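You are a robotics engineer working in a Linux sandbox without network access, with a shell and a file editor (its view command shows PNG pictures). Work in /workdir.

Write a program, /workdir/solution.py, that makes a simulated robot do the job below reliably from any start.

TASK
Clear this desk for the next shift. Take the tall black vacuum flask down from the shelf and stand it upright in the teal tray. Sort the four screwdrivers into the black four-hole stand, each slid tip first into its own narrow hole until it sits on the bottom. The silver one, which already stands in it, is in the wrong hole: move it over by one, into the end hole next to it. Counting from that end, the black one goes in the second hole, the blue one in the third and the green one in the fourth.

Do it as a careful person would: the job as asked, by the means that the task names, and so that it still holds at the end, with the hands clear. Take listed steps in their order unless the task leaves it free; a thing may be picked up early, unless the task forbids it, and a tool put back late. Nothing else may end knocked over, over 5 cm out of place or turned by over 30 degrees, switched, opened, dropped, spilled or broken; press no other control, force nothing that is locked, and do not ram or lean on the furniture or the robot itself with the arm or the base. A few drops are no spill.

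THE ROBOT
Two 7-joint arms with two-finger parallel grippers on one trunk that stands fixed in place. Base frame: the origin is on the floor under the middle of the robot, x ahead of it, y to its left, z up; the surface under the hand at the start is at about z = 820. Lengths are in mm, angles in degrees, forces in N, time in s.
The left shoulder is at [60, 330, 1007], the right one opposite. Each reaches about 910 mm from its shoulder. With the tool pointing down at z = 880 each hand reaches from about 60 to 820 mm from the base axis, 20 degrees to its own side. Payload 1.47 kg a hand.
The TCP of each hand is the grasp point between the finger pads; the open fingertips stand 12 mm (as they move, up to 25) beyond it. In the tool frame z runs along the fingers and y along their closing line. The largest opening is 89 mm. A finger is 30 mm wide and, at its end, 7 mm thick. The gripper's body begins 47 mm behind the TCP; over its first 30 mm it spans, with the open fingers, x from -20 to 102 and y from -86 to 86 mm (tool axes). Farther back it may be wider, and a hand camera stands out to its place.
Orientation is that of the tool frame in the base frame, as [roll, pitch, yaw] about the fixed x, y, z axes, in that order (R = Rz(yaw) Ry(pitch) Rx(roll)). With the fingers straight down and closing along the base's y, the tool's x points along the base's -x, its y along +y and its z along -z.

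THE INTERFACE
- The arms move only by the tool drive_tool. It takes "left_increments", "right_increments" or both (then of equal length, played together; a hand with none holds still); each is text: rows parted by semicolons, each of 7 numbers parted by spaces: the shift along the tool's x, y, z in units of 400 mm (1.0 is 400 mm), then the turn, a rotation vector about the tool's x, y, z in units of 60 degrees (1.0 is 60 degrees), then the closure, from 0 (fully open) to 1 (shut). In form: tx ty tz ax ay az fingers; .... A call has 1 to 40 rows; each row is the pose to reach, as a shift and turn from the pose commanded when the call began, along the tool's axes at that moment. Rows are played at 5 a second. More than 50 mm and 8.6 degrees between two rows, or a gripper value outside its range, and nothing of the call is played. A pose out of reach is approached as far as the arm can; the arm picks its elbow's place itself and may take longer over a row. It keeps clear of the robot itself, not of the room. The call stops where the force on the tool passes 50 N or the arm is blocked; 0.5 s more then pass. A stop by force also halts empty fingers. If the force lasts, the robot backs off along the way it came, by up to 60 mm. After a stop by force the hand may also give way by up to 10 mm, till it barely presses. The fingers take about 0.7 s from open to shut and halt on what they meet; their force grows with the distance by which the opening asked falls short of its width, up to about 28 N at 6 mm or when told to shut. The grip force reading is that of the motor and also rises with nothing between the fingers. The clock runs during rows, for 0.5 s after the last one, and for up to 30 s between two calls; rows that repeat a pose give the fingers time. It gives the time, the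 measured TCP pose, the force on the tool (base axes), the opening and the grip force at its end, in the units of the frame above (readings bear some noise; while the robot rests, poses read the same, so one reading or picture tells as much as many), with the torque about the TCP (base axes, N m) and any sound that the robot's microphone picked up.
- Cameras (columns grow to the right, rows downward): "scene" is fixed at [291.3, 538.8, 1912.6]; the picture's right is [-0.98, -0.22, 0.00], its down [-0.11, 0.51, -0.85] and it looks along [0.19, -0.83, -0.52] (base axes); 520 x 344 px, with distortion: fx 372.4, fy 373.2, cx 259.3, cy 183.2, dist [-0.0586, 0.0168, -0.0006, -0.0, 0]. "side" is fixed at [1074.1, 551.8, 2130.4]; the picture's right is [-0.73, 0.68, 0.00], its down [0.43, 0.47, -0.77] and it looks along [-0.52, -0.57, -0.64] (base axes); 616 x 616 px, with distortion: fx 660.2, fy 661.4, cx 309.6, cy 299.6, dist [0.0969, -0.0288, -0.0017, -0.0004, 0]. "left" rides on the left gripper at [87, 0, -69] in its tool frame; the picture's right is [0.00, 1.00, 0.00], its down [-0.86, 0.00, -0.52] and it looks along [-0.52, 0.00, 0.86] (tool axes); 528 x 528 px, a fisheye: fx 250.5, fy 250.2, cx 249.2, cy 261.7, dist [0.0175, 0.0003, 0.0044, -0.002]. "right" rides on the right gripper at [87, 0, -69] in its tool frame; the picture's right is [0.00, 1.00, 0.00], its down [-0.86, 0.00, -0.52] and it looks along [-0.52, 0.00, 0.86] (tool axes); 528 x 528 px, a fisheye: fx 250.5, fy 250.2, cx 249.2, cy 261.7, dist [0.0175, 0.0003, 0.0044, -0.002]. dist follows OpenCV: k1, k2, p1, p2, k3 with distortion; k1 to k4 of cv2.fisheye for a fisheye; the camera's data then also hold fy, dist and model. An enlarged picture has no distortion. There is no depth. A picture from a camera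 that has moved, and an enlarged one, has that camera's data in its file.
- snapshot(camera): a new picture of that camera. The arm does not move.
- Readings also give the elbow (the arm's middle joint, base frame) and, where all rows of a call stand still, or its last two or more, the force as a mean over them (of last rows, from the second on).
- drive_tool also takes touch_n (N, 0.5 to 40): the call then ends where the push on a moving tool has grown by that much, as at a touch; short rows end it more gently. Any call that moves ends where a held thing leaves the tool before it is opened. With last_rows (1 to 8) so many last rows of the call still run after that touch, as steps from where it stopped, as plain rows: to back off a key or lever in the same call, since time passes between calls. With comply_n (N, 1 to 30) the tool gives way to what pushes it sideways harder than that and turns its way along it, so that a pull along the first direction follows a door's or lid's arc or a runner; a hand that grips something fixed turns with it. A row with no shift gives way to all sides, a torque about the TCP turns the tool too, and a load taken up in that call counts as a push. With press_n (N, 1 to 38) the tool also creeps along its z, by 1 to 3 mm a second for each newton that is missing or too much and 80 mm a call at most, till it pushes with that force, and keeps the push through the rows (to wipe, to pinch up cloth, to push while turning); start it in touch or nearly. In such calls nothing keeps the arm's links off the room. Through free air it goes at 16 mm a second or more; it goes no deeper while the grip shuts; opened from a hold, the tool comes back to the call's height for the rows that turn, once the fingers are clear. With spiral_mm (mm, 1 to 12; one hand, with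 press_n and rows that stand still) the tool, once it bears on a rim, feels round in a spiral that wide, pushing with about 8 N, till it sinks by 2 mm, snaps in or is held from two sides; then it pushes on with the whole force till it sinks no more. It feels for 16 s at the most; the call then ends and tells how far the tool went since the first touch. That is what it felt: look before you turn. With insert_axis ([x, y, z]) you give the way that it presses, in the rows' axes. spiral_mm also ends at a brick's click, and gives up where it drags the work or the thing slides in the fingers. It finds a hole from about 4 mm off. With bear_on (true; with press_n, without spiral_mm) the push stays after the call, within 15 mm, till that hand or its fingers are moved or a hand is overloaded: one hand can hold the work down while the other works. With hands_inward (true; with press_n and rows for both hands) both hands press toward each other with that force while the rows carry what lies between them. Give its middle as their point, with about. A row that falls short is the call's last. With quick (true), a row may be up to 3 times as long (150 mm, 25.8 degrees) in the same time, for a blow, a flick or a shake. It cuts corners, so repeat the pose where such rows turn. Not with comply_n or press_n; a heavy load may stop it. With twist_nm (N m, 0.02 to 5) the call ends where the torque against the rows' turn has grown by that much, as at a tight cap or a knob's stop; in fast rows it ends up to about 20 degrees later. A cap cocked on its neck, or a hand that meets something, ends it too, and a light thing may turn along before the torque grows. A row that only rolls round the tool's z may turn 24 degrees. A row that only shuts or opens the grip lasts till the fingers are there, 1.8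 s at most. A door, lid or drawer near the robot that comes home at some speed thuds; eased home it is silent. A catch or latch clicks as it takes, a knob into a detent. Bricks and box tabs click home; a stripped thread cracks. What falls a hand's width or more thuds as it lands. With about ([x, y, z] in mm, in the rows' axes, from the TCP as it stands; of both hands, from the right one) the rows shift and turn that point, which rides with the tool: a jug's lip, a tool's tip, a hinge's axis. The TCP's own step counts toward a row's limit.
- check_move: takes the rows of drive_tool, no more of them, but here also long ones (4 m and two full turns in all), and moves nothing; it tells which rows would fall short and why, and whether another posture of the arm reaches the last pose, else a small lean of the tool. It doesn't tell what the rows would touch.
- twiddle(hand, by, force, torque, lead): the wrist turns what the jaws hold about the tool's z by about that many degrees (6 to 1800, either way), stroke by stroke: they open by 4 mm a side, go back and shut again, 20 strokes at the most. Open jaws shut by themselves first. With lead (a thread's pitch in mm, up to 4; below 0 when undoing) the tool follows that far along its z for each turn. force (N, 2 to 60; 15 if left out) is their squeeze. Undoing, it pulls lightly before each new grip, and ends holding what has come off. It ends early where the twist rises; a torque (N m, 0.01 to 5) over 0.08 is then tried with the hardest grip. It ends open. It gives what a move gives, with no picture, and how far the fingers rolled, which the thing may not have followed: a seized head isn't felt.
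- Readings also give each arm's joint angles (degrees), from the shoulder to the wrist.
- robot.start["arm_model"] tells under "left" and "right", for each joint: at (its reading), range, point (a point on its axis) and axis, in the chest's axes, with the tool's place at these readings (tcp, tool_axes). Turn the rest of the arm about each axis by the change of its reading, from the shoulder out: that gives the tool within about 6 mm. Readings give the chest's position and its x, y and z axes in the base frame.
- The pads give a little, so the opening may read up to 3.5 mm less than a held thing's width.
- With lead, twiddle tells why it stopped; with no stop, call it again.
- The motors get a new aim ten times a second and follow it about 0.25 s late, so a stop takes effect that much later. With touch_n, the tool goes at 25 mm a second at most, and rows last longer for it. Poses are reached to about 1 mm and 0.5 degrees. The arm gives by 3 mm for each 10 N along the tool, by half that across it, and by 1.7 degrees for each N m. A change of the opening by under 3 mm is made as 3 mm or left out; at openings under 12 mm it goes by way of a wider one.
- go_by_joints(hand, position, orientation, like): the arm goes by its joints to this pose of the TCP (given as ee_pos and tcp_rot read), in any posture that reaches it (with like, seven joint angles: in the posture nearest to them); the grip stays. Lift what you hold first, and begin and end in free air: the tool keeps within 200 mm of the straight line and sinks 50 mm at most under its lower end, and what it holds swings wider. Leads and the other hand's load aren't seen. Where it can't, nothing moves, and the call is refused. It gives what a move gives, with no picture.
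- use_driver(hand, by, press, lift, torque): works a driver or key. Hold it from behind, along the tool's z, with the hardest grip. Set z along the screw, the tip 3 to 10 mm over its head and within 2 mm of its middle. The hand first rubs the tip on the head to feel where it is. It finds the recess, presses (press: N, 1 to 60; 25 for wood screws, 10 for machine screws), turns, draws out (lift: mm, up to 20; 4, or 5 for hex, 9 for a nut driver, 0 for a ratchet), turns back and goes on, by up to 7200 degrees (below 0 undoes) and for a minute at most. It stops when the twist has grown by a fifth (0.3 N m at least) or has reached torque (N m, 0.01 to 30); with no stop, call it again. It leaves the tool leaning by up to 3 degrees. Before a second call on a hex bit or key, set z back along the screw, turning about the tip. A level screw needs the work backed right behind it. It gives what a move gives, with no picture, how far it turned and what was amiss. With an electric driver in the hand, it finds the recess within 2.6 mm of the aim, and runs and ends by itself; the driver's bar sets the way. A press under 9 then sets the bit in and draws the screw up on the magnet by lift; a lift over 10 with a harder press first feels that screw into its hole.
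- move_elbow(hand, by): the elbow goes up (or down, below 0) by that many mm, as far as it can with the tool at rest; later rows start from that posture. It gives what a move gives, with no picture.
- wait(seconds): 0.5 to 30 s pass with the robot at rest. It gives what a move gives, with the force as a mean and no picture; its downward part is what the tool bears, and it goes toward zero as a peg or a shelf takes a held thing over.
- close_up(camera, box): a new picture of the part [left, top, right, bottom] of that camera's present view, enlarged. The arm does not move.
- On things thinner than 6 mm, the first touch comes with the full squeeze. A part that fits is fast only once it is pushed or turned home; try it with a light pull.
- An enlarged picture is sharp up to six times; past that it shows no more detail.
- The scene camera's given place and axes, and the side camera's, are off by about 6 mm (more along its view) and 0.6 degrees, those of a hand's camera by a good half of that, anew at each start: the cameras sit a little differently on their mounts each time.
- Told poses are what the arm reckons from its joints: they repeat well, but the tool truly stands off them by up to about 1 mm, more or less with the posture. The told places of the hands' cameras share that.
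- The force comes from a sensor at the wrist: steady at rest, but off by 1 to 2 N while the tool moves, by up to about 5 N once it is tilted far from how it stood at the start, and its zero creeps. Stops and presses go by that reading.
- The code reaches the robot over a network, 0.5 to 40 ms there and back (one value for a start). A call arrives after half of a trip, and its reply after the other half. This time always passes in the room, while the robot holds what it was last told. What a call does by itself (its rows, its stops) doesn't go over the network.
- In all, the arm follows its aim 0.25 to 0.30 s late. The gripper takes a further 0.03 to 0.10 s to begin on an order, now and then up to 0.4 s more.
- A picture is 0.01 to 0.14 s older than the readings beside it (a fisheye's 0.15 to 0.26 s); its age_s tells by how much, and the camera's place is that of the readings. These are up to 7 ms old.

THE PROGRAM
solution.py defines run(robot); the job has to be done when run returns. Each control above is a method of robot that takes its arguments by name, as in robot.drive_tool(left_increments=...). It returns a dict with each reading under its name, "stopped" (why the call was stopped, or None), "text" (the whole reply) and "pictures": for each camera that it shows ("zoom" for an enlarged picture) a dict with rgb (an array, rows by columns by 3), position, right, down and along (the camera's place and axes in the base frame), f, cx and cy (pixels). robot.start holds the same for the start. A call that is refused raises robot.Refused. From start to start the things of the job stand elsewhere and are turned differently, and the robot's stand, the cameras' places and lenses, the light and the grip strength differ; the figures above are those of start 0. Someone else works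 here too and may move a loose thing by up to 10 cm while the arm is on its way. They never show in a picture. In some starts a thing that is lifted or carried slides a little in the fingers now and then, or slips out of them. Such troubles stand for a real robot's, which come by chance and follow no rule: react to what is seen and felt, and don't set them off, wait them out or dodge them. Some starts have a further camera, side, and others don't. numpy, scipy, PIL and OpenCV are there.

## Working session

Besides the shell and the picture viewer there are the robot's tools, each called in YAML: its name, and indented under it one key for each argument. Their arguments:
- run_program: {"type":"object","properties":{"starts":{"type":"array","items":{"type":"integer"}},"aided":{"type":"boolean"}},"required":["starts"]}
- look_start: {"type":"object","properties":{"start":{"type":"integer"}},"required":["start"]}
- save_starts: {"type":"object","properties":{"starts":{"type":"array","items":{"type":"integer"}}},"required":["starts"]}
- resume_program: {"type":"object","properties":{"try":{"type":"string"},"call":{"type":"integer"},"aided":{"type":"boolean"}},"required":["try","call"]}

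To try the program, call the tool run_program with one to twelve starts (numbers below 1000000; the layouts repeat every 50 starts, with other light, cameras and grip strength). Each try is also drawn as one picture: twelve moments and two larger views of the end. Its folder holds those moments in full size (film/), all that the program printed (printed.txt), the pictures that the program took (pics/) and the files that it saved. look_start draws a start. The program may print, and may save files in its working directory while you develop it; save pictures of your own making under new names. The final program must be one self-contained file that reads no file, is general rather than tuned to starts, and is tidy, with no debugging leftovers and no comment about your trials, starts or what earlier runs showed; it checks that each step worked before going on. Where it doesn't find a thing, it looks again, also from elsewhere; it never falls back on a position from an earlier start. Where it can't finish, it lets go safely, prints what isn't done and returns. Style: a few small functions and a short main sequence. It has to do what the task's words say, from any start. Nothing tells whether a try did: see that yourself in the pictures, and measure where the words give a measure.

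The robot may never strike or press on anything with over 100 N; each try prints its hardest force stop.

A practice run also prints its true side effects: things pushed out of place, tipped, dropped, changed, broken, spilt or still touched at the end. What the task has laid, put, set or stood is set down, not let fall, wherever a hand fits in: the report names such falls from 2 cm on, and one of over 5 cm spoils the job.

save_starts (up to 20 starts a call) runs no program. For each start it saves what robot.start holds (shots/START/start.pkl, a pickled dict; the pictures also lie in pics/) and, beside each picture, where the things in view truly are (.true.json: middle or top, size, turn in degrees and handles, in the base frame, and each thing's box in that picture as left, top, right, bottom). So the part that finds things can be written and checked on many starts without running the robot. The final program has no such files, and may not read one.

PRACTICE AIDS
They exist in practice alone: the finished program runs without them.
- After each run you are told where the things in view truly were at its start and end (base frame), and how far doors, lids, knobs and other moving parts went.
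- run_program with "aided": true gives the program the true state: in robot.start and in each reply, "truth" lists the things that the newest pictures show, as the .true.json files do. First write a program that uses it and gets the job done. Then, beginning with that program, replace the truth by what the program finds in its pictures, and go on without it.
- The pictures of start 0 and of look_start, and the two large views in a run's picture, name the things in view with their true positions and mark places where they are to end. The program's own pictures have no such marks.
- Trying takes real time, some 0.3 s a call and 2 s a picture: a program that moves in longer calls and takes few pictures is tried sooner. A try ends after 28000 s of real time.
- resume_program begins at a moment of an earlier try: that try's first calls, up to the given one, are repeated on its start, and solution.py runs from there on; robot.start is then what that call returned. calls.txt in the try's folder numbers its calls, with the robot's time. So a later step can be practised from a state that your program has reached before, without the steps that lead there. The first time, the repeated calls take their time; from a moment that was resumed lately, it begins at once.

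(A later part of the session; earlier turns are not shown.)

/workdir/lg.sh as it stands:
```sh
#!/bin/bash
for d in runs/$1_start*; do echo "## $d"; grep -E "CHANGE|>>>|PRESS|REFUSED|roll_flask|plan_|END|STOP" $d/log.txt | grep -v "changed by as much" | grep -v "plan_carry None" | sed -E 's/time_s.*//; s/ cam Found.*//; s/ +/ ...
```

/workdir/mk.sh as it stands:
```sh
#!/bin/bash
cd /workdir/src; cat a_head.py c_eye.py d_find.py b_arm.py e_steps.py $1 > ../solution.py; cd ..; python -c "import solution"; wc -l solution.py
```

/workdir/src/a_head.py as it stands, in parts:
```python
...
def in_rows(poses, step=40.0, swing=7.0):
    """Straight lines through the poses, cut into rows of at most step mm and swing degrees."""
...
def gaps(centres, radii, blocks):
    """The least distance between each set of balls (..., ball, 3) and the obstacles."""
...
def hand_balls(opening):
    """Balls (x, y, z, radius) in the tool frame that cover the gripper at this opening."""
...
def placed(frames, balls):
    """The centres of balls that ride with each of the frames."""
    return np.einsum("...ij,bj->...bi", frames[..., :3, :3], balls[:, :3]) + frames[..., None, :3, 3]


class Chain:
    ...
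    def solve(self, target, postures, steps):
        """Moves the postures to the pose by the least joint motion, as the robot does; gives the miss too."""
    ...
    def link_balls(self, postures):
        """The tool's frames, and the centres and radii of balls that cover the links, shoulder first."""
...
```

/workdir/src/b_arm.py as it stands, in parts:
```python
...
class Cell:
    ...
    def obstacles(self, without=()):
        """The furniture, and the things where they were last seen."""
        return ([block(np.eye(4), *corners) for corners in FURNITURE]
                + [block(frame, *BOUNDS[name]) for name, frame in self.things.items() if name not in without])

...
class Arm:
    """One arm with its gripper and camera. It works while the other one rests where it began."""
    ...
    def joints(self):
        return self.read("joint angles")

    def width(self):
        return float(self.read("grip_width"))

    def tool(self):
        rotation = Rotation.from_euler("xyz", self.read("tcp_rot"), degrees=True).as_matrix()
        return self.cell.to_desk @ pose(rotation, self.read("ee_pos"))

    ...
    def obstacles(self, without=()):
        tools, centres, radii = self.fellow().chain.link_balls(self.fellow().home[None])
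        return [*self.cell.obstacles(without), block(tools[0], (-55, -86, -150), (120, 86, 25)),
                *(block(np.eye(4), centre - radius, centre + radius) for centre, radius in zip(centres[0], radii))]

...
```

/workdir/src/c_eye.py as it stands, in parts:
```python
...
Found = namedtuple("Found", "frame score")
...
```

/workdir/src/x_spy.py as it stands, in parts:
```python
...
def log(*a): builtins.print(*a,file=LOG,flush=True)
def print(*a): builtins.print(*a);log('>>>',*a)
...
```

```bash
cd /workdir; cat >> src/x_spy.py <<'E'
def explain(arm,poses):
    rows=in_rows([arm.tool(),*poses]);q=arm.joints()[None];ch=arm.chain;hand=hand_balls(arm.width());blocks=arm.obstacles(arm.cell.things)
    for row in rows:
        r,miss=ch.solve(row,q,4);step=np.abs(r-q).max();q=r
        tools,c,rad=ch.link_balls(q);c=np.concatenate([c,placed(tools,hand)],1);rad=np.concatenate([rad,hand[:,3]])
        g=np.array([gaps(c[:,3:12],rad[3:12],[b])[0] for b in blocks]);tr=np.array([gaps(c[:,3:],rad[3:],[b])[0]-15 for b in ch.trunk])
        ap=(np.linalg.norm(c[:,:4,None]-c[:,None,8:],axis=-1)-rad[:4,None]-rad[8:]).min();lim=np.minimum(q-ch.low,ch.high-q)[0]
        if min(g.min(),tr.min(),ap,2*lim.min()-4,2*(q[0,3]-25),100-3*step)<0 or miss[0]>2: log('      row',row[:3,3].round(),f'miss {miss[0]:.1f} step {step:.0f} room {g.min():.0f}#{g.argmin()} trunk {tr.min():.0f}#{tr.argmin()} apart {ap:.0f} lim {lim.min():.0f}#{lim.argmin()}',q[0].round())
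_move=Arm.move
def move(self,*poses,**k):
    try: return _move(self,*poses,**k)
    except Trouble as e:
        if 'no room' in str(e): log('   NOROOM',SPY.n,sys._getframe(1).f_code.co_name,self.joints());explain(self,poses)
        raise
move.__code__=move.__code__.replace(co_name='wrapped');Arm.move=move
E
f(){ echo "## $1"; grep -v -E "find_standing|find_tray|find_lying|find_flask" runs/017_start$1/log.txt | sed -E 's/time_s.*//; s/ +/ /g; s/stopped in row ([0-9]+).*/row \1/' | awk -v a=$2 -v b=$3 '{n=$1+0; if($1=="held"||$1=="STOP"||$1=="PRESS"||$1=="CHANGE"||$1=="REFUSED") n=$2+0; if($1==">>>") n=last; last=n; if(n>=a&&n<=b) print}' | sed -E 's/== survey.*(sd.*)/== survey \1/' | cut -c1-170; }; f 3 134 205; f 7 0 40;  f 3 20 30; tail -22 runs/017_start7/calls.txt | cut -c1-200 | head -3; sed -n 14,24p runs/017_start7/calls.txt | cut -c1-300
```

```text
## 3
 134 find_stand [ 110.4 -105. 820. -0.1] s=0.84
 134 survey ['black', 'blue', 'green']
134 t=222 == sort_driver black 
 134 plan_sorting black right swing 75
 CHANGE 144 sort_driver/seize/grip driver [ 37.9 -225.5 826. -90. 90. ] [ 38.6 -229. 826. -90. 90. ] tcp [ -1.2 -229.4 845.7]
 held 145 [ -2. -227. 937.] [-39.4 0.1 20.3] 90.0 w 13.3
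 held 146 [ 75. -236. 1047.] [-39.3 0.1 20.4] 45.0 w 13.3
 held 147 [ 75. -236. 1047.] [-39.3 0.1 20.4] 45.0 w 13.3
 147 find_stand [ 108.9 -106.7 820. -0.3] s=0.79
 held 148 [ 104. -110. 1023.] [-39.8 -0.3 19.9] 0.0 w 13.3
 STOP 149 sort_driver/slide_in/drive [ 104.5 -110.8 930. ] row 21
 held 149 [ 104. -111. 930.] [-40. -0.1 18.9] 0.0 w 13.3
 149 slide_in True
151 t=260 == survey sd[112, -59, 890, -93, 2][112, -89, 890, 164, 4][39, -276, 826, -90, 90][38, -326, 826, -90, 90]
 158 find_stand [ 110.4 -105. 820. -0.5] s=0.84
 158 survey ['blue', 'green']
158 t=269 == sort_driver blue 
 158 plan_sorting blue right swing -20
 CHANGE 168 sort_driver/seize/grip driver [ 38.6 -275.7 826. -90. 90. ] [ 38.6 -278.5 826. -90. 90. ] tcp [ -0.4 -278.7 845.3]
 held 169 [ -1. -278. 938.] [-38. 0. 19.8] 89.0 w 13.3
 held 170 [ -18. -58. 1047.] [-39.3 -0.1 19.2] 45.0 w 13.3
 held 171 [ -18. -58. 1047.] [-39.3 -0.1 19.2] 45.0 w 13.3
 171 find_stand [ 111.3 -104.2 820. 0.2] s=0.84
 held 172 [ 93. -114. 1023.] [-39.3 -0.2 19.3] 1.0 w 13.3
 STOP 173 sort_driver/slide_in/drive [ 92.9 -111.7 951.7] row 16
 held 173 [ 93. -112. 952.] [-38.7 -0.3 18.9] 0.0 w 13.3
 STOP 174 sort_driver/slide_in [ 91.4 -114.5 928.5] row 4
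 PRESS 174 sort_driver/slide_in [ 91.4 -114.5 928.5] 
 held 174 [ 91. -115. 928.] [-38.7 -30.3 10.7] 4.0 w 13.3
 held 174 [ 91. -115. 928.] [-38.6 -0.1 18.8] 1.0 w 13.3
 174 slide_in True
176 t=316 == survey sd[113, -59, 890, -93, 2][111, -90, 889, 163, 9][108, -120, 890, 69, 2][38, -326, 826, -90, 90]
 182 find_stand [ 110.1 -104.8 820. -0.3] s=0.79
 182 survey ['green']
182 t=324 == sort_driver green 
 182 plan_sorting green right swing 0
 held 192 [ -2. -327. 937.] [-40.6 0.3 20.3] 89.0 w 13.3
 held 193 [ -25. -105. 1049.] [-40.6 0.1 19.7] 44.0 w 13.3
 held 194 [ -25. -105. 1049.] [-40.6 0.1 19.7] 44.0 w 13.3
 194 find_stand [ 110.5 -105.2 820. -0.5] s=0.78
 held 195 [ 90. -150. 1022.] [-40.3 -0.5 19.6] 0.0 w 13.3
 STOP 196 sort_driver/slide_in/drive [ 91.2 -150.3 930. ] row 21
 held 196 [ 91. -150. 930.] [-40. -29.6 16.5] 2.0 w 13.3
 held 196 [ 91. -150. 930.] [-40. 0. 19.5] 0.0 w 13.3
 196 slide_in True
198 t=363 == survey sd[113, -59, 890, -93, 2][111, -90, 889, 163, 9][109, -118, 890, 60, 6][107, -152, 890, 29, 4]
 205 find_stand [ 110.1 -104.8 820. -0.3] s=0.76
 205 survey []
>>> Done: the flask is in the tray, the screwdrivers are sorted.
## 7
truth flask[210, -316, 1310, -81, 0] tray[130, 105, 836, -90, 0] stand[110, -60, 828, -90, 0] sd[113, -88, 890, -90, 3][39, -225, 826, -90, 90][38, -275, 826, -90, 90][39
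0 t=0 == locate_desk 
 0 find_desk [ 612.5 -348.2 0. -42.9] s=0.57
 5 find_mat [-18.9 13.5 0. -1.8] s=0.75
5 t=9 == survey sd[113, -88, 890, -90, 3][39, -225, 826, -90, 90][38, -275, 826, -90, 90][39, -325, 826, -90, 90]
 12 find_stand [ 110.3 -107.6 820. -0.1] s=0.83
 12 survey ['flask', 'silver', 'black', 'blue', 'green']
12 t=18 == move_flask 
>>> Trouble: the right arm has no room for its next move.
20 t=34 == survey sd[113, -88, 890, -90, 3][39, -225, 826, -90, 90][38, -275, 826, -90, 90][39, -325, 826, -90, 90]
 27 find_stand [ 110.3 -107.8 820. -0. ] s=0.82
 27 survey ['flask', 'silver', 'black', 'blue', 'green']
27 t=41 == move_flask 
 REFUSED 36 move_flask/locate_flask/look_at/travel/hop_to it found no way there; nothing moved
END 181 calls t 312.7 cpu 48 flask[126, 111, 828, -69, 0] tray[130, 105, 836, -90, 0] stand[108, -59, 828, -89, 0] sd[106, -58, 890, -92, 2][110, -91, 890, 177, 5][111, -
## 3
 20 plan_carry None
20 t=27 == roll_flask 
 20 plan_carry None
 20 plan_carry right dip 12 goal [118.3 108.1 828. 110. ]
>>> Trouble: the right arm has no room for its next move.
21 t=33 == survey sd[112, -89, 890, -90, 3][38, -225, 826, -90, 90][39, -276, 826, -90, 90][38, -326, 826, -90, 90]
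159 276.2 s go_by_joints
160 277.6 s go_by_joints
161 279.1 s go_by_joints
14 23.2 s go_by_joints
15 26.1 s go_by_joints
16 27.1 s drive_tool
17 27.1 s snapshot
18 30.4 s go_by_joints
19 31.6 s go_by_joints
20 33.6 s go_by_joints
21 34.9 s drive_tool
22 36.3 s go_by_joints
23 37.5 s go_by_joints
24 38.9 s go_by_joints
```

```bash
cd /workdir; ./mk.sh x_spy.py
```

```text
1164 solution.py
```

run_program:
  starts: [3,7,8,9,10,12,13,14,23]
  aided: true

```text
start 3: the program ran to its end; ended at 382 s after 211 calls; force stops 0; side effects: none; picture: runs/018_start3/film.png
truly, at the start (base frame, mm): vacuum flask middle [456.0, -560.0, 1416.0], turned 44.0 degrees; job tray middle [629.0, -276.0, 836.0], turned -135.0 degrees; screwdriver middle [480.0, -400.0, 890.0], turned -135.0 degrees; desk stand hole one top [499.0, -378.0, 828.0], turned -135.0 degrees; screwdriver middle [331.0, -444.0, 826.0], turned -135.0 degrees; desk stand hole two top [477.0, -400.0, 828.0], turned -135.0 degrees; screwdriver middle [296.0, -480.0, 826.0], turned -135.0 degrees; desk stand hole three top [456.0, -421.0, 828.0], turned -135.0 degrees; screwdriver middle [260.0, -515.0, 826.0], turned -135.0 degrees; desk stand hole four top [435.0, -442.0, 828.0], turned -135.0 degrees; light bar wall switch middle [257.0, -809.0, 1067.0], turned to 12.0 degrees (shut -12.0, open 12.0); shelf power supply output button middle [470.0, -388.0, 1378.0], slid to -0.0 (shut 0.0, open 3.0)
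truly, at the end (base frame, mm): vacuum flask middle [636.0, -241.0, 934.0], turned 65.0 degrees; job tray middle [629.0, -276.0, 836.0], turned -135.0 degrees; screwdriver middle [497.0, -377.0, 890.0], turned -138.0 degrees; desk stand hole one top [499.0, -378.0, 828.0], turned -135.0 degrees; screwdriver middle [476.0, -398.0, 890.0], turned 129.0 degrees; desk stand hole two top [477.0, -399.0, 828.0], turned -135.0 degrees; screwdriver middle [457.0, -419.0, 889.0], turned 136.0 degrees; desk stand hole three top [456.0, -421.0, 828.0], turned -135.0 degrees; screwdriver middle [434.0, -443.0, 890.0], turned -16.0 degrees; desk stand hole four top [435.0, -442.0, 828.0], turned -135.0 degrees; screwdriver stand middle [467.0, -410.0, 857.0], turned -135.0 degrees; hot air wand cord middle [601.0, -304.0, 1198.0]; shelf power supply power switch middle [517.0, -339.0, 1335.0], turned to 12.0 degrees (shut -12.0, open 12.0); shelf power supply output button middle [470.0, -388.0, 1378.0], slid to -0.0 (shut 0.0, open 3.0); shelf power supply voltage dial middle [504.0, -344.0, 1374.0], turned to 120.0 degrees (shut 0.0, open 240.0)
truly, parts that move: light bar wall switch turns from -12 (shut) to 12 (open) degrees: 12 at the start, 12 to 12 on the way, 12 at the end; shelf power supply output button slides from 0 (shut) to 3 (open) mm: -0 at the start, -0 to -0 on the way, -0 at the end; shelf power supply power switch turns from -12 (shut) to 12 (open) degrees: 12 at the start, 12 to 12 on the way, 12 at the end; shelf power supply voltage dial turns from 0 (shut) to 240 (open) degrees: 120 at the start, 120 to 120 on the way, 120 at the end; wide rework station iron heat dial turns from 0 (shut) to 240 (open) degrees: 0 at the start, 0 to 0 on the way, 0 at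 the end; wide rework station iron switch turns from -12 (shut) to 12 (open) degrees: -12 at the start, -12 to -12 on the way, -12 at the end; wide rework station air flow dial turns from 0 (shut) to 240 (open) degrees: 120 at the start, 120 to 120 on the way, 120 at the end; stereo microscope focus knob turns from 0 (shut) to 240 (open) degrees: 0 at the start, 0 to 0 on the way, 0 at the end
Trouble: the right arm has no room for its next move.
Trouble: the black screwdriver is not where it was.
Done: the flask is in the tray, the screwdrivers are sorted.

start 7: the program ran to its end; ended at 315 s after 175 calls; force stops 0; side effects: none; picture: runs/018_start7/film.png
truly, at the start (base frame, mm): vacuum flask middle [516.0, -719.0, 1416.0], turned -126.0 degrees; job tray middle [771.0, -346.0, 836.0], turned -135.0 degrees; screwdriver middle [622.0, -471.0, 890.0], turned -135.0 degrees; desk stand hole one top [640.0, -449.0, 828.0], turned -135.0 degrees; screwdriver middle [473.0, -515.0, 826.0], turned -135.0 degrees; desk stand hole two top [619.0, -470.0, 828.0], turned -135.0 degrees; screwdriver middle [437.0, -550.0, 826.0], turned -135.0 degrees; desk stand hole three top [598.0, -491.0, 828.0], turned -135.0 degrees; screwdriver middle [402.0, -586.0, 826.0], turned -135.0 degrees; desk stand hole four top [576.0, -513.0, 828.0], turned -135.0 degrees; light bar wall switch middle [398.0, -879.0, 1067.0], turned to 12.0 degrees (shut -12.0, open 12.0); solder reel middle [226.0, -1117.0, 1353.0], turned -135.0 degrees; ceramic fuse middle [64.0, -771.0, 824.0], turned -115.0 degrees; solder reel middle [226.0, -1117.0, 1379.0], turned -95.0 degrees; lithium cell middle [230.0, -930.0, 852.0], turned -135.0 degrees; contact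 plate middle [106.0, -884.0, 832.0], turned -135.0 degrees
truly, at the end (base frame, mm): vacuum flask middle [762.0, -360.0, 934.0], turned -114.0 degrees; job tray middle [771.0, -346.0, 836.0], turned -135.0 degrees; screwdriver middle [639.0, -446.0, 890.0], turned -141.0 degrees; desk stand hole one top [640.0, -449.0, 828.0], turned -135.0 degrees; screwdriver middle [619.0, -468.0, 890.0], turned 130.0 degrees; desk stand hole two top [619.0, -470.0, 828.0], turned -135.0 degrees; screwdriver middle [597.0, -489.0, 890.0], turned 129.0 degrees; desk stand hole three top [598.0, -491.0, 828.0], turned -135.0 degrees; screwdriver middle [576.0, -511.0, 890.0], turned 69.0 degrees; desk stand hole four top [576.0, -513.0, 828.0], turned -135.0 degrees; screwdriver stand middle [608.0, -481.0, 857.0], turned -135.0 degrees; hot air wand cord middle [742.0, -375.0, 1198.0]; shelf power supply power switch middle [659.0, -410.0, 1335.0], turned to 12.0 degrees (shut -12.0, open 12.0); shelf power supply output button middle [611.0, -459.0, 1378.0], slid to -0.0 (shut 0.0, open 3.0); shelf power supply voltage dial middle [645.0, -415.0, 1374.0], turned to 120.0 degrees (shut 0.0, open 240.0)
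truly, parts that move: light bar wall switch turns from -12 (shut) to 12 (open) degrees: 12 at the start, 12 to 12 on the way, 12 at the end; shelf power supply output button slides from 0 (shut) to 3 (open) mm: -0 at the start, -0 to -0 on the way, -0 at the end; shelf power supply power switch turns from -12 (shut) to 12 (open) degrees: 12 at the start, 12 to 12 on the way, 12 at the end; shelf power supply voltage dial turns from 0 (shut) to 240 (open) degrees: 120 at the start, 120 to 120 on the way, 120 at the end; wide rework station iron switch turns from -12 (shut) to 12 (open) degrees: -12 at the start, -12 to -12 on the way, -12 at the end; wide rework station iron heat dial turns from 0 (shut) to 240 (open) degrees: 0 at the start, 0 to 0 on the way, 0 at the end; orange multimeter range dial turns from 0 (shut) to 150 (open) degrees: 0 at the start, 0 to 0 on the way, 0 at the end; stereo microscope focus knob turns from 0 (shut) to 240 (open) degrees: 0 at the start, 0 to 0 on the way, 0 at the end
Trouble: the right arm has no room for its next move.
Done: the flask is in the tray, the screwdrivers are sorted.

start 8: the program ran to its end; ended at 322 s after 173 calls; force stops 0; side effects: none; picture: runs/018_start8/film.png
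truly, at the start (base frame, mm): vacuum flask middle [463.0, -611.0, 1416.0], turned -135.0 degrees; job tray middle [665.0, -311.0, 836.0], turned -135.0 degrees; screwdriver middle [516.0, -435.0, 890.0], turned -135.0 degrees; desk stand hole one top [534.0, -414.0, 828.0], turned -135.0 degrees; screwdriver middle [366.0, -480.0, 826.0], turned -135.0 degrees; desk stand hole two top [513.0, -435.0, 828.0], turned -135.0 degrees; screwdriver middle [331.0, -515.0, 826.0], turned -135.0 degrees; desk stand hole three top [491.0, -456.0, 828.0], turned -135.0 degrees; screwdriver middle [296.0, -550.0, 826.0], turned -135.0 degrees; desk stand hole four top [470.0, -477.0, 828.0], turned -135.0 degrees; light bar wall switch middle [292.0, -844.0, 1067.0], turned to 12.0 degrees (shut -12.0, open 12.0); solder reel middle [120.0, -1082.0, 1353.0], turned -135.0 degrees; solder reel middle [120.0, -1082.0, 1379.0], turned -95.0 degrees; lithium cell middle [124.0, -894.0, 852.0], turned -135.0 degrees; solder reel middle [74.0, -1128.0, 1353.0], turned -125.0 degrees
truly, at the end (base frame, mm): vacuum flask middle [648.0, -321.0, 934.0], turned -112.0 degrees; job tray middle [665.0, -311.0, 836.0], turned -135.0 degrees; screwdriver middle [536.0, -415.0, 890.0], turned -139.0 degrees; desk stand hole one top [534.0, -414.0, 828.0], turned -135.0 degrees; screwdriver middle [515.0, -435.0, 890.0], turned 131.0 degrees; desk stand hole two top [512.0, -435.0, 828.0], turned -135.0 degrees; screwdriver middle [491.0, -459.0, 890.0], turned 131.0 degrees; desk stand hole three top [491.0, -456.0, 828.0], turned -135.0 degrees; screwdriver middle [473.0, -477.0, 890.0], turned 71.0 degrees; desk stand hole four top [470.0, -478.0, 828.0], turned -135.0 degrees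; screwdriver stand middle [502.0, -446.0, 857.0], turned -135.0 degrees; hot air wand cord middle [637.0, -340.0, 1198.0]; shelf power supply power switch middle [553.0, -374.0, 1335.0], turned to 12.0 degrees (shut -12.0, open 12.0); shelf power supply output button middle [505.0, -423.0, 1378.0], slid to -0.0 (shut 0.0, open 3.0); shelf power supply voltage dial middle [539.0, -379.0, 1374.0], turned to 120.0 degrees (shut 0.0, open 240.0)
truly, parts that move: light bar wall switch turns from -12 (shut) to 12 (open) degrees: 12 at the start, 12 to 12 on the way, 12 at the end; shelf power supply output button slides from 0 (shut) to 3 (open) mm: -0 at the start, -0 to -0 on the way, -0 at the end; shelf power supply power switch turns from -12 (shut) to 12 (open) degrees: 12 at the start, 12 to 12 on the way, 12 at the end; shelf power supply voltage dial turns from 0 (shut) to 240 (open) degrees: 120 at the start, 120 to 120 on the way, 120 at the end; wide rework station iron switch turns from -12 (shut) to 12 (open) degrees: -12 at the start, -12 to -12 on the way, -12 at the end; wide rework station iron heat dial turns from 0 (shut) to 240 (open) degrees: 0 at the start, 0 to 0 on the way, 0 at the end; stereo microscope focus knob turns from 0 (shut) to 240 (open) degrees: 0 at the start, 0 to 0 on the way, 0 at the end; stereo microscope ring light switch turns from -12 (shut) to 12 (open) degrees: -12 at the start, -12 to -12 on the way, -12 at the end
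Done: the flask is in the tray, the screwdrivers are sorted.

start 9: the program ran to its end; ended at 294 s after 164 calls; force stops 0; side effects: none; picture: runs/018_start9/film.png
truly, at the start (base frame, mm): vacuum flask middle [534.0, -685.0, 1416.0], turned -126.0 degrees; job tray middle [771.0, -346.0, 836.0], turned -135.0 degrees; screwdriver middle [622.0, -471.0, 890.0], turned -135.0 degrees; desk stand hole one top [640.0, -449.0, 828.0], turned -135.0 degrees; screwdriver middle [473.0, -515.0, 826.0], turned -135.0 degrees; desk stand hole two top [619.0, -470.0, 828.0], turned -135.0 degrees; screwdriver middle [437.0, -550.0, 826.0], turned -135.0 degrees; desk stand hole three top [598.0, -491.0, 828.0], turned -135.0 degrees; screwdriver middle [402.0, -586.0, 826.0], turned -135.0 degrees; desk stand hole four top [576.0, -513.0, 828.0], turned -135.0 degrees; light bar wall switch middle [398.0, -879.0, 1067.0], turned to 12.0 degrees (shut -12.0, open 12.0); solder reel middle [226.0, -1117.0, 1353.0], turned -135.0 degrees; ceramic fuse middle [64.0, -771.0, 824.0], turned -115.0 degrees; solder reel middle [226.0, -1117.0, 1379.0], turned -95.0 degrees; lithium cell middle [230.0, -930.0, 852.0], turned -135.0 degrees; contact plate middle [106.0, -884.0, 832.0], turned -135.0 degrees
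truly, at the end (base frame, mm): vacuum flask middle [756.0, -359.0, 934.0], turned -114.0 degrees; job tray middle [771.0, -346.0, 836.0], turned -135.0 degrees; screwdriver middle [641.0, -447.0, 890.0], turned -139.0 degrees; desk stand hole one top [640.0, -449.0, 828.0], turned -135.0 degrees; screwdriver middle [620.0, -467.0, 890.0], turned 131.0 degrees; desk stand hole two top [619.0, -470.0, 828.0], turned -135.0 degrees; screwdriver middle [599.0, -489.0, 890.0], turned 119.0 degrees; desk stand hole three top [598.0, -491.0, 828.0], turned -135.0 degrees; screwdriver middle [577.0, -509.0, 890.0], turned 71.0 degrees; desk stand hole four top [577.0, -512.0, 828.0], turned -135.0 degrees; screwdriver stand middle [609.0, -480.0, 857.0], turned -135.0 degrees; hot air wand cord middle [743.0, -375.0, 1198.0]; shelf power supply power switch middle [659.0, -410.0, 1335.0], turned to 12.0 degrees (shut -12.0, open 12.0); shelf power supply output button middle [611.0, -459.0, 1378.0], slid to -0.0 (shut 0.0, open 3.0); shelf power supply voltage dial middle [645.0, -415.0, 1374.0], turned to 120.0 degrees (shut 0.0, open 240.0)
truly, parts that move: light bar wall switch turns from -12 (shut) to 12 (open) degrees: 12 at the start, 12 to 12 on the way, 12 at the end; shelf power supply output button slides from 0 (shut) to 3 (open) mm: -0 at the start, -0 to -0 on the way, -0 at the end; shelf power supply power switch turns from -12 (shut) to 12 (open) degrees: 12 at the start, 12 to 12 on the way, 12 at the end; shelf power supply voltage dial turns from 0 (shut) to 240 (open) degrees: 120 at the start, 120 to 120 on the way, 120 at the end; wide rework station iron heat dial turns from 0 (shut) to 240 (open) degrees: 0 at the start, 0 to 0 on the way, 0 at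 the end; wide rework station iron switch turns from -12 (shut) to 12 (open) degrees: -12 at the start, -12 to -12 on the way, -12 at the end; stereo microscope focus knob turns from 0 (shut) to 240 (open) degrees: 0 at the start, 0 to 0 on the way, 0 at the end; stereo microscope ring light switch turns from -12 (shut) to 12 (open) degrees: -12 at the start, -12 to -12 on the way, -12 at the end
Trouble: the black screwdriver is not where it was.
Done: the flask is in the tray, the screwdrivers are sorted.

start 10: the program ran to its end; ended at 297 s after 160 calls; force stops 0; side effects: none; picture: runs/018_start10/film.png
truly, at the start (base frame, mm): vacuum flask middle [471.0, -598.0, 1416.0], turned -124.0 degrees; job tray middle [665.0, -311.0, 836.0], turned -135.0 degrees; screwdriver middle [516.0, -435.0, 890.0], turned -135.0 degrees; desk stand hole one top [534.0, -414.0, 828.0], turned -135.0 degrees; screwdriver middle [366.0, -480.0, 826.0], turned -135.0 degrees; desk stand hole two top [513.0, -435.0, 828.0], turned -135.0 degrees; screwdriver middle [331.0, -515.0, 826.0], turned -135.0 degrees; desk stand hole three top [491.0, -456.0, 828.0], turned -135.0 degrees; screwdriver middle [296.0, -550.0, 826.0], turned -135.0 degrees; desk stand hole four top [470.0, -477.0, 828.0], turned -135.0 degrees; light bar wall switch middle [292.0, -844.0, 1067.0], turned to 12.0 degrees (shut -12.0, open 12.0); solder reel middle [120.0, -1082.0, 1353.0], turned -135.0 degrees; solder reel middle [120.0, -1082.0, 1379.0], turned -95.0 degrees; lithium cell middle [124.0, -894.0, 852.0], turned -135.0 degrees; solder reel middle [74.0, -1128.0, 1353.0], turned -125.0 degrees
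truly, at the end (base frame, mm): vacuum flask middle [650.0, -320.0, 934.0], turned -111.0 degrees; job tray middle [665.0, -311.0, 836.0], turned -135.0 degrees; screwdriver middle [537.0, -414.0, 890.0], turned -138.0 degrees; desk stand hole one top [534.0, -414.0, 828.0], turned -135.0 degrees; screwdriver middle [515.0, -434.0, 890.0], turned 132.0 degrees; desk stand hole two top [513.0, -435.0, 828.0], turned -135.0 degrees; screwdriver middle [491.0, -456.0, 890.0], turned 151.0 degrees; desk stand hole three top [492.0, -456.0, 828.0], turned -135.0 degrees; screwdriver middle [469.0, -476.0, 890.0], turned 70.0 degrees; desk stand hole four top [470.0, -477.0, 828.0], turned -135.0 degrees; screwdriver stand middle [502.0, -445.0, 857.0], turned -135.0 degrees; hot air wand cord middle [636.0, -340.0, 1198.0]; shelf power supply power switch middle [553.0, -374.0, 1335.0], turned to 12.0 degrees (shut -12.0, open 12.0); shelf power supply output button middle [505.0, -423.0, 1378.0], slid to -0.0 (shut 0.0, open 3.0); shelf power supply voltage dial middle [539.0, -379.0, 1374.0], turned to 120.0 degrees (shut 0.0, open 240.0)
truly, parts that move: light bar wall switch turns from -12 (shut) to 12 (open) degrees: 12 at the start, 12 to 12 on the way, 12 at the end; shelf power supply output button slides from 0 (shut) to 3 (open) mm: -0 at the start, -0 to -0 on the way, -0 at the end; shelf power supply power switch turns from -12 (shut) to 12 (open) degrees: 12 at the start, 12 to 12 on the way, 12 at the end; shelf power supply voltage dial turns from 0 (shut) to 240 (open) degrees: 120 at the start, 120 to 120 on the way, 120 at the end; wide rework station iron switch turns from -12 (shut) to 12 (open) degrees: -12 at the start, -12 to -12 on the way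, -12 at the end; wide rework station iron heat dial turns from 0 (shut) to 240 (open) degrees: 0 at the start, 0 to 0 on the way, 0 at the end; orange multimeter range dial turns from 0 (shut) to 150 (open) degrees: 0 at the start, 0 to 0 on the way, 0 at the end; stereo microscope ring light switch turns from -12 (shut) to 12 (open) degrees: -12 at the start, -12 to -12 on the way, -12 at the end
Done: the flask is in the tray, the screwdrivers are sorted.

start 12: the program ran to its end; ended at 265 s after 151 calls; force stops 0; side effects: none; picture: runs/018_start12/film.png
truly, at the start (base frame, mm): vacuum flask middle [413.0, -656.0, 1416.0], turned -119.0 degrees; job tray middle [665.0, -311.0, 836.0], turned -135.0 degrees; screwdriver middle [516.0, -435.0, 890.0], turned -135.0 degrees; desk stand hole one top [534.0, -414.0, 828.0], turned -135.0 degrees; screwdriver middle [366.0, -480.0, 826.0], turned -135.0 degrees; desk stand hole two top [513.0, -435.0, 828.0], turned -135.0 degrees; screwdriver middle [331.0, -515.0, 826.0], turned -135.0 degrees; desk stand hole three top [491.0, -456.0, 828.0], turned -135.0 degrees; screwdriver middle [296.0, -550.0, 826.0], turned -135.0 degrees; desk stand hole four top [470.0, -477.0, 828.0], turned -135.0 degrees; light bar wall switch middle [292.0, -844.0, 1067.0], turned to 12.0 degrees (shut -12.0, open 12.0); solder reel middle [120.0, -1082.0, 1353.0], turned -135.0 degrees; solder reel middle [120.0, -1082.0, 1379.0], turned -95.0 degrees; lithium cell middle [124.0, -894.0, 852.0], turned -135.0 degrees; solder reel middle [74.0, -1128.0, 1353.0], turned -125.0 degrees
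truly, at the end (base frame, mm): vacuum flask middle [629.0, -311.0, 934.0], turned -111.0 degrees; job tray middle [665.0, -311.0, 836.0], turned -135.0 degrees; screwdriver middle [534.0, -411.0, 890.0], turned -139.0 degrees; desk stand hole one top [534.0, -414.0, 828.0], turned -135.0 degrees; screwdriver middle [513.0, -433.0, 890.0], turned 144.0 degrees; desk stand hole two top [513.0, -435.0, 828.0], turned -135.0 degrees; screwdriver middle [489.0, -457.0, 890.0], turned 130.0 degrees; desk stand hole three top [492.0, -456.0, 828.0], turned -135.0 degrees; screwdriver middle [470.0, -480.0, 890.0], turned 85.0 degrees; desk stand hole four top [470.0, -477.0, 828.0], turned -135.0 degrees; screwdriver stand middle [502.0, -445.0, 857.0], turned -135.0 degrees; hot air wand cord middle [637.0, -340.0, 1198.0]; shelf power supply power switch middle [553.0, -374.0, 1335.0], turned to 12.0 degrees (shut -12.0, open 12.0); shelf power supply voltage dial middle [539.0, -379.0, 1374.0], turned to 120.0 degrees (shut 0.0, open 240.0)
truly, parts that move: light bar wall switch turns from -12 (shut) to 12 (open) degrees: 12 at the start, 12 to 12 on the way, 12 at the end; shelf power supply power switch turns from -12 (shut) to 12 (open) degrees: 12 at the start, 12 to 12 on the way, 12 at the end; shelf power supply voltage dial turns from 0 (shut) to 240 (open) degrees: 120 at the start, 120 to 120 on the way, 120 at the end; wide rework station iron heat dial turns from 0 (shut) to 240 (open) degrees: 0 at the start, 0 to 0 on the way, 0 at the end; wide rework station iron switch turns from -12 (shut) to 12 (open) degrees: -12 at the start, -12 to -12 on the way, -12 at the end; shelf power supply output button slides from 0 (shut) to 3 (open) mm: -0 at the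 start, -0 to -0 on the way, -0 at the end; stereo microscope ring light switch turns from -12 (shut) to 12 (open) degrees: -12 at the start, -12 to -12 on the way, -12 at the end; stereo microscope focus knob turns from 0 (shut) to 240 (open) degrees: 0 at the start, 0 to 0 on the way, 0 at the end
Done: the flask is in the tray, the screwdrivers are sorted.

start 13: the program ran to its end; ended at 404 s after 217 calls; force stops 0; side effects: none; picture: runs/018_start13/film.png
truly, at the start (base frame, mm): vacuum flask middle [811.0, -156.0, 1416.0], turned 108.0 degrees; job tray middle [740.0, 350.0, 836.0], turned -90.0 degrees; screwdriver middle [722.0, 157.0, 890.0], turned -90.0 degrees; desk stand hole one top [720.0, 185.0, 828.0], turned -90.0 degrees; screwdriver middle [648.0, 20.0, 826.0], turned -90.0 degrees; desk stand hole two top [720.0, 155.0, 828.0], turned -90.0 degrees; screwdriver middle [648.0, -30.0, 826.0], turned -90.0 degrees; desk stand hole three top [720.0, 125.0, 828.0], turned -90.0 degrees; screwdriver middle [648.0, -80.0, 826.0], turned -90.0 degrees; desk stand hole four top [720.0, 95.0, 828.0], turned -90.0 degrees; shelf power supply power switch middle [706.0, 226.0, 1335.0], turned to 12.0 degrees (shut -12.0, open 12.0); hot air wand cord middle [740.0, 310.0, 1198.0]; shelf power supply voltage dial middle [700.0, 213.0, 1374.0], turned to 120.0 degrees (shut 0.0, open 240.0); shelf power supply output button middle [707.0, 158.0, 1378.0], slid to -0.0 (shut 0.0, open 3.0)
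truly, at the end (base frame, mm): vacuum flask middle [725.0, 376.0, 934.0], turned 109.0 degrees; job tray middle [740.0, 350.0, 836.0], turned -90.0 degrees; screwdriver middle [720.0, 182.0, 890.0], turned -103.0 degrees; desk stand hole one top [718.0, 184.0, 828.0], turned -90.0 degrees; screwdriver middle [720.0, 152.0, 890.0], turned 176.0 degrees; desk stand hole two top [719.0, 154.0, 828.0], turned -90.0 degrees; screwdriver middle [718.0, 122.0, 890.0], turned 177.0 degrees; desk stand hole three top [719.0, 124.0, 828.0], turned -90.0 degrees; screwdriver middle [721.0, 92.0, 890.0], turned 117.0 degrees; desk stand hole four top [719.0, 94.0, 828.0], turned -90.0 degrees; screwdriver stand middle [719.0, 139.0, 857.0], turned -90.0 degrees; hot air wand cord middle [740.0, 310.0, 1198.0]; shelf power supply power switch middle [706.0, 226.0, 1335.0], turned to 12.0 degrees (shut -12.0, open 12.0); shelf power supply output button middle [707.0, 158.0, 1378.0], slid to -0.0 (shut 0.0, open 3.0); shelf power supply voltage dial middle [700.0, 213.0, 1374.0], turned to 120.0 degrees (shut 0.0, open 240.0); soldering iron cord middle [759.0, 411.0, 1330.0]
truly, parts that move: shelf power supply power switch turns from -12 (shut) to 12 (open) degrees: 12 at the start, 12 to 12 on the way, 12 at the end; shelf power supply voltage dial turns from 0 (shut) to 240 (open) degrees: 120 at the start, 120 to 120 on the way, 120 at the end; shelf power supply output button slides from 0 (shut) to 3 (open) mm: -0 at the start, -0 to -0 on the way, -0 at the end; light bar wall switch turns from -12 (shut) to 12 (open) degrees: 12 at the start, 12 to 12 on the way, 12 at the end; wide rework station iron heat dial turns from 0 (shut) to 240 (open) degrees: 0 at the start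, 0 to 0 on the way, 0 at the end; tool top drawer slides from 0 (shut) to 380 (open) mm: 0 at the start, 0 to 0 on the way, 0 at the end; stereo microscope focus knob turns from 0 (shut) to 240 (open) degrees: 0 at the start, 0 to 0 on the way, 0 at the end; stereo microscope ring light switch turns from -12 (shut) to 12 (open) degrees: -12 at the start, -12 to -12 on the way, -12 at the end
Trouble: the right arm has no room for its next move.
Done: the flask is in the tray, the screwdrivers are sorted.

start 14: the program ran to its end; ended at 332 s after 186 calls; force stops 0; side effects: none; picture: runs/018_start14/film.png
truly, at the start (base frame, mm): vacuum flask middle [579.0, -655.0, 1416.0], turned 5.0 degrees; job tray middle [771.0, -346.0, 836.0], turned -135.0 degrees; screwdriver middle [622.0, -471.0, 890.0], turned -135.0 degrees; desk stand hole one top [640.0, -449.0, 828.0], turned -135.0 degrees; screwdriver middle [473.0, -515.0, 826.0], turned -135.0 degrees; desk stand hole two top [619.0, -470.0, 828.0], turned -135.0 degrees; screwdriver middle [437.0, -550.0, 826.0], turned -135.0 degrees; desk stand hole three top [598.0, -491.0, 828.0], turned -135.0 degrees; screwdriver middle [402.0, -586.0, 826.0], turned -135.0 degrees; desk stand hole four top [576.0, -513.0, 828.0], turned -135.0 degrees; light bar wall switch middle [398.0, -879.0, 1067.0], turned to 12.0 degrees (shut -12.0, open 12.0); solder reel middle [226.0, -1117.0, 1353.0], turned -135.0 degrees; ceramic fuse middle [64.0, -771.0, 824.0], turned -115.0 degrees; solder reel middle [226.0, -1117.0, 1379.0], turned -95.0 degrees; lithium cell middle [230.0, -930.0, 852.0], turned -135.0 degrees; contact plate middle [106.0, -884.0, 832.0], turned -135.0 degrees
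truly, at the end (base frame, mm): vacuum flask middle [785.0, -317.0, 934.0], turned 66.0 degrees; job tray middle [771.0, -347.0, 836.0], turned -135.0 degrees; screwdriver middle [638.0, -447.0, 890.0], turned -139.0 degrees; desk stand hole one top [639.0, -448.0, 828.0], turned -135.0 degrees; screwdriver middle [621.0, -469.0, 890.0], turned 131.0 degrees; desk stand hole two top [618.0, -470.0, 828.0], turned -135.0 degrees; screwdriver middle [597.0, -493.0, 890.0], turned 118.0 degrees; desk stand hole three top [597.0, -491.0, 828.0], turned -135.0 degrees; screwdriver middle [579.0, -512.0, 890.0], turned 6.0 degrees; desk stand hole four top [576.0, -512.0, 828.0], turned -135.0 degrees; screwdriver stand middle [608.0, -480.0, 857.0], turned -135.0 degrees; hot air wand cord middle [743.0, -375.0, 1198.0]; shelf power supply power switch middle [659.0, -410.0, 1335.0], turned to 12.0 degrees (shut -12.0, open 12.0); shelf power supply output button middle [611.0, -459.0, 1378.0], slid to -0.0 (shut 0.0, open 3.0); shelf power supply voltage dial middle [645.0, -415.0, 1374.0], turned to 120.0 degrees (shut 0.0, open 240.0)
truly, parts that move: light bar wall switch turns from -12 (shut) to 12 (open) degrees: 12 at the start, 12 to 12 on the way, 12 at the end; shelf power supply output button slides from 0 (shut) to 3 (open) mm: -0 at the start, -0 to -0 on the way, -0 at the end; shelf power supply power switch turns from -12 (shut) to 12 (open) degrees: 12 at the start, 12 to 12 on the way, 12 at the end; shelf power supply voltage dial turns from 0 (shut) to 240 (open) degrees: 120 at the start, 120 to 120 on the way, 120 at the end; wide rework station iron switch turns from -12 (shut) to 12 (open) degrees: -12 at the start, -12 to -12 on the way, -12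 at the end; wide rework station iron heat dial turns from 0 (shut) to 240 (open) degrees: 0 at the start, 0 to 0 on the way, 0 at the end; stereo microscope focus knob turns from 0 (shut) to 240 (open) degrees: 0 at the start, 0 to 0 on the way, 0 at the end; stereo microscope ring light switch turns from -12 (shut) to 12 (open) degrees: -12 at the start, -12 to -12 on the way, -12 at the end
Done: the flask is in the tray, the screwdrivers are sorted.

start 23: the program ran to its end; ended at 363 s after 192 calls; force stops 0; side effects: none; picture: runs/018_start23/film.png
truly, at the start (base frame, mm): vacuum flask middle [791.0, -117.0, 1416.0], turned 91.0 degrees; job tray middle [740.0, 350.0, 836.0], turned -90.0 degrees; screwdriver middle [722.0, 157.0, 890.0], turned -90.0 degrees; desk stand hole one top [720.0, 185.0, 828.0], turned -90.0 degrees; screwdriver middle [648.0, 20.0, 826.0], turned -90.0 degrees; desk stand hole two top [720.0, 155.0, 828.0], turned -90.0 degrees; screwdriver middle [648.0, -30.0, 826.0], turned -90.0 degrees; desk stand hole three top [720.0, 125.0, 828.0], turned -90.0 degrees; screwdriver middle [648.0, -80.0, 826.0], turned -90.0 degrees; desk stand hole four top [720.0, 95.0, 828.0], turned -90.0 degrees; shelf power supply power switch middle [706.0, 226.0, 1335.0], turned to 12.0 degrees (shut -12.0, open 12.0); hot air wand cord middle [740.0, 310.0, 1198.0]; shelf power supply voltage dial middle [700.0, 213.0, 1374.0], turned to 120.0 degrees (shut 0.0, open 240.0); shelf power supply output button middle [707.0, 158.0, 1378.0], slid to -0.0 (shut 0.0, open 3.0)
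truly, at the end (base frame, mm): vacuum flask middle [724.0, 378.0, 934.0], turned 110.0 degrees; job tray middle [740.0, 350.0, 836.0], turned -90.0 degrees; screwdriver middle [724.0, 185.0, 890.0], turned -109.0 degrees; desk stand hole one top [723.0, 187.0, 828.0], turned -89.0 degrees; screwdriver middle [721.0, 155.0, 890.0], turned -179.0 degrees; desk stand hole two top [723.0, 157.0, 828.0], turned -89.0 degrees; screwdriver middle [726.0, 125.0, 890.0], turned 146.0 degrees; desk stand hole three top [723.0, 127.0, 828.0], turned -89.0 degrees; screwdriver middle [724.0, 99.0, 890.0], turned 129.0 degrees; desk stand hole four top [724.0, 97.0, 828.0], turned -89.0 degrees; screwdriver stand middle [723.0, 142.0, 857.0], turned -89.0 degrees; hot air wand cord middle [740.0, 310.0, 1198.0]; shelf power supply power switch middle [706.0, 226.0, 1335.0], turned to 12.0 degrees (shut -12.0, open 12.0); shelf power supply output button middle [707.0, 158.0, 1378.0], slid to -0.0 (shut 0.0, open 3.0); shelf power supply voltage dial middle [700.0, 213.0, 1374.0], turned to 120.0 degrees (shut 0.0, open 240.0)
truly, parts that move: shelf power supply power switch turns from -12 (shut) to 12 (open) degrees: 12 at the start, 12 to 12 on the way, 12 at the end; shelf power supply voltage dial turns from 0 (shut) to 240 (open) degrees: 120 at the start, 120 to 120 on the way, 120 at the end; shelf power supply output button slides from 0 (shut) to 3 (open) mm: -0 at the start, -0 to -0 on the way, -0 at the end; light bar wall switch turns from -12 (shut) to 12 (open) degrees: 12 at the start, 12 to 12 on the way, 12 at the end; stereo microscope focus knob turns from 0 (shut) to 240 (open) degrees: 0 at the start, 0 to 0 on the way, 0 at the end; stereo microscope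 ring light switch turns from -12 (shut) to 12 (open) degrees: -12 at the start, -12 to -12 on the way, -12 at the end; wide rework station iron heat dial turns from 0 (shut) to 240 (open) degrees: 0 at the start, 0 to 0 on the way, 0 at the end; wide rework station iron switch turns from -12 (shut) to 12 (open) degrees: -12 at the start, -12 to -12 on the way, -12 at the end
Done: the flask is in the tray, the screwdrivers are sorted.
```

```bash
cd /workdir; cat > lg.sh <<'E'
#!/bin/bash
for d in runs/$1_start*; do echo "## $d" $(grep plan_sorting $d/log.txt | awk '{print $4,$6}' | sed 's/right //' | tr '\n' ' ') "press" $(grep -c "PRESS.*slide_in" $d/log.txt) "dz" $(grep "held.*flask" $d/log.txt | sed -E 's/.* ([0-9.]+) *\] dz ([0-9.]+).*/\2\/\1/' | tr '\n' ' '); grep -E "CHANGE|>>> [^D]|REFUSED|END|STOP|NOROOM|^      row" $d/log.txt | grep -v -E "changed by as much|it sank|CHANGE.*seize/grip" | sed -E 's/time_s.*//; s/ cam Found.*//; s/ +/ /g;s/tray\[13., 10., 836, -90, 0\]//' | cut -c1-200; done
E
./lg.sh 018
```

```text
## runs/018_start10 85 85 75 85 press 2 dz 132.1/1. 137.3/1. 136.4/0.
END 160 calls t 297.0 cpu 49 flask[116, 110, 828, -66, 0]  stand[110, -60, 828, -90, 0] sd[112, -58, 890, -93, 3][111, -88, 890, 177, 4][109, -120, 890, -164, 0][108, -150, 890, 115, 2]
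## runs/018_start12 85 85 85 85 press 0 dz 131.4/1. 139.0/5. 138.3/4.
 CHANGE 40 move_flask/release/grip flask [104.7 110.5 831. -73. 4. ] [ 95. 101. 828. -66. 0.] tcp [113.1 26.1 969.8]
END 151 calls t 265.1 cpu 45 flask[95, 101, 828, -66, 0]  stand[110, -60, 828, -90, 0] sd[108, -58, 890, -94, 3][109, -88, 890, -171, 2][109, -122, 890, 175, 2][111, -152, 890, 130, 3]
## runs/018_start13 75 85 85 85 press 3 dz 129.3/1. 128.4/1. 127.8/0. 132.7/2. 132.5/1. 131.7/0.
 NOROOM 26 travel [ 95.2 72.8 -122.3 90.5 40.2 34.1 25.1]
 row [ -4. -319. 1386.] miss 0.0 step 0 room 171#22 trunk -51#1 apart 323 lim 45#1 [ 95. 73. -122. 91. 40. 34. 25.]
 row [ -4. -319. 1387.] miss 0.0 step 0 room 171#22 trunk -50#1 apart 324 lim 45#1 [ 95. 73. -122. 90. 40. 34. 25.]
>>> Trouble: the right arm has no room for its next move.
END 217 calls t 404.1 cpu 62 flask[122, 109, 828, 109, 0]  stand[108, -61, 828, -90, 0] sd[110, -63, 890, -103, 3][110, -93, 890, 176, 3][108, -123, 890, 177, 3][111, -153, 890, 117, 3]
## runs/018_start14 85 85 75 20 press 2 dz 131.1/1. 131.4/1. 130.6/0.
END 186 calls t 331.5 cpu 55 flask[127, 114, 828, 111, 0]  stand[109, -60, 828, -90, 0] sd[107, -60, 890, -94, 0][111, -88, 890, 176, 3][111, -122, 890, 163, 5][111, -148, 890, 51, 4]
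## runs/018_start23 75 85 85 85 press 2 dz 127.4/2. 130.8/1. 129.6/0. 140.2/2. 138.2/1. 137.1/0.
 CHANGE 159 sort_driver/slide_in stand [110. -60. 828. -90. 0.] [113. -58. 828. -89. 0.] tcp [ 111.8 -138.7 928.9]
END 192 calls t 363.5 cpu 58 flask[122, 111, 828, 110, 0]  stand[113, -58, 828, -89, 0] sd[114, -60, 890, -109, 6][111, -90, 890, -179, 6][116, -120, 890, 146, 0][114, -146, 890, 129, 0]
## runs/018_start3 85 85 85 85 0 press 1 dz 132.5/2. 132.7/1. 132.7/0.
 NOROOM 21 travel [ -88.4 -54.5 13.9 104.8 -132.7 -53.8 154.3]
 row [ 63. -232. 1379.] miss 0.0 step 0 room 194#12 trunk -29#1 apart 241 lim 21#6 [ -88. -54. 14. 105. -133. -54. 154.]
 row [ 63. -232. 1379.] miss 0.0 step 0 room 193#12 trunk -28#1 apart 242 lim 21#6 [ -89. -54. 14. 105. -133. -54. 154.]
>>> Trouble: the right arm has no room for its next move.
>>> Trouble: the black screwdriver is not where it was.
END 211 calls t 382.5 cpu 82 flask[118, 112, 828, 110, 0]  stand[110, -60, 828, -90, 0] sd[108, -61, 890, -93, 3][108, -90, 890, 174, 0][109, -119, 889, -179, 7][110, -152, 890, 29, 3]
## runs/018_start7 85 85 85 85 press 0 dz 132.5/1. 132.6/1. 132.1/0.
 NOROOM 20 travel [-49.1 -64.6 11.1 144.7 13.6 9.1 -3.4]
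 row [ -55. -327. 1387.] miss 0.0 step 0 room 296#22 trunk -25#1 apart 179 lim 36#3 [-49. -65. 11. 145. 14. 9. -3.]
 row [ -55. -328. 1387.] miss 0.0 step 0 room 296#22 trunk -25#1 apart 179 lim 36#3 [-49. -65. 11. 145. 14. 9. -3.]
>>> Trouble: the right arm has no room for its next move.
END 175 calls t 315.1 cpu 56 flask[125, 111, 828, -69, 0]  stand[110, -60, 828, -90, 0] sd[107, -59, 890, -96, 3][109, -88, 890, 175, 0][108, -119, 890, 174, 2][109, -149, 890, 114, 2]
## runs/018_start8 85 85 85 85 press 1 dz 131.6/1. 131.5/1. 130.1/0.
END 173 calls t 321.9 cpu 53 flask[116, 108, 828, -67, 0]  stand[110, -60, 828, -90, 0] sd[112, -59, 890, -94, 3][111, -88, 890, 176, 4][111, -122, 890, 176, 3][111, -148, 890, 116, 4]
## runs/018_start9 85 85 85 75 85 press 1 dz 132.3/1. 131.5/1. 130.5/0.
>>> Trouble: the black screwdriver is not where it was.
END 164 calls t 294.0 cpu 55 flask[120, 107, 828, -69, 0]  stand[110, -60, 828, -90, 0] sd[109, -58, 890, -94, 3][109, -87, 890, 176, 0][109, -117, 890, 164, 0][108, -147, 890, 116, 0]
```

```bash
cd /workdir; for s in 017_start1 017_start4 018_start10 018_start12 018_start23 018_start13; do echo "## $s"; grep "held" runs/$s/log.txt | grep -v flask | python3 -c "
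import sys,re
o=[]
for l in sys.stdin:
    m=re.findall(r'\[([^\]]*)\]',l);v=list(map(float,m[1].split()));t=float(l.split(']')[2].split()[0])
    if abs(v[1])<2.5: o.append(f'{v[0]:.0f},{v[2]:.0f},{t:.0f}')
print(' '.join(o))"; done; grep -h "grasp_force" runs/018_start1*/log.txt | head -2 | cut -c1-100; grep -h -A3 -B3 "not where" runs/018_start9/log.txt runs/018_start3/log.txt | cut -c1-120
```

```text
## 017_start1
## 017_start4
-35,32,2 -35,32,16 -35,32,16 -34,32,2 -34,31,2 -40,20,90 -39,20,45 -39,20,45 -40,19,0 -39,51,2 -39,20,0 -42,20,90 -42,19,45 -42,19,45 -42,19,0 -41,46,4 -41,18,0 -40,20,90 -40,19,44 -40,19,44 -40,19,1 -40,19,1
## 018_start10
## 018_start12
-35,32,2 -35,33,16 -35,33,16 -35,33,2 -36,33,2 -40,20,90 -40,20,44 -40,20,44 -40,19,1 -40,19,1 -40,20,90 -39,19,45 -39,19,45 -40,19,0 -39,19,0 -39,20,90 -39,21,45 -39,21,45 -39,20,0 -39,48,2 -39,20,1
## 018_start23
## 018_start13
   70 find_lying black [ -52.4 -225.8  826.1   -0.1] s=0.87
   70 plan_sorting black right swing 85
   78 find_lying black [ 106.8 -225.5  826.1 -179.7] s=0.90
>>> Trouble: the black screwdriver is not where it was.
78 t=135 == survey flask[120, 107, 828, -69, 0] tray[130, 105, 836, -90, 0] stand[110, -60, 828, -90, 0] sd[110, -59, 89
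   86 find_tray [137.  109.4 824.    1.4] s=0.61
   86 find_flask [119.6 107.1 828.  -68.8] s=0.63
--
   121 find_lying black [ 116.9 -225.2  826.1  179.8] s=0.83
   121 plan_sorting black right swing 85
   129 find_lying black [ 100.8 -228.4  826.1  179.9] s=1.12
>>> Trouble: the black screwdriver is not where it was.
129 t=225 == survey flask[118, 112, 828, 110, 0] tray[130, 104, 836, -90, 0] stand[110, -60, 828, -90, 0] sd[108, -61, 8
   137 find_tray [129.2 110.  824.    0.9] s=0.60
   137 find_flask [119.2 114.4 828.  110.4] s=0.54Traceback (most recent call last):
  File "<string>", line 5, in <module>
    m=re.findall(r'\[([^\]]*)\]',l);v=list(map(float,m[1].split()));t=float(l.split(']')[2].split()[0])
                                                     ~^^^
IndexError: list index out of range
Traceback (most recent call last):
  File "<string>", line 5, in <module>
    m=re.findall(r'\[([^\]]*)\]',l);v=list(map(float,m[1].split()));t=float(l.split(']')[2].split()[0])
                                                     ~^^^
IndexError: list index out of range
Traceback (most recent call last):
  File "<string>", line 5, in <module>
    m=re.findall(r'\[([^\]]*)\]',l);v=list(map(float,m[1].split()));t=float(l.split(']')[2].split()[0])
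                                                     ~^^^
IndexError: list index out of range
Traceback (most recent call last):
  File "<string>", line 5, in <module>
    m=re.findall(r'\[([^\]]*)\]',l);v=list(map(float,m[1].split()));t=float(l.split(']')[2].split()[0])
                                                     ~^^^
IndexError: list index out of range
```

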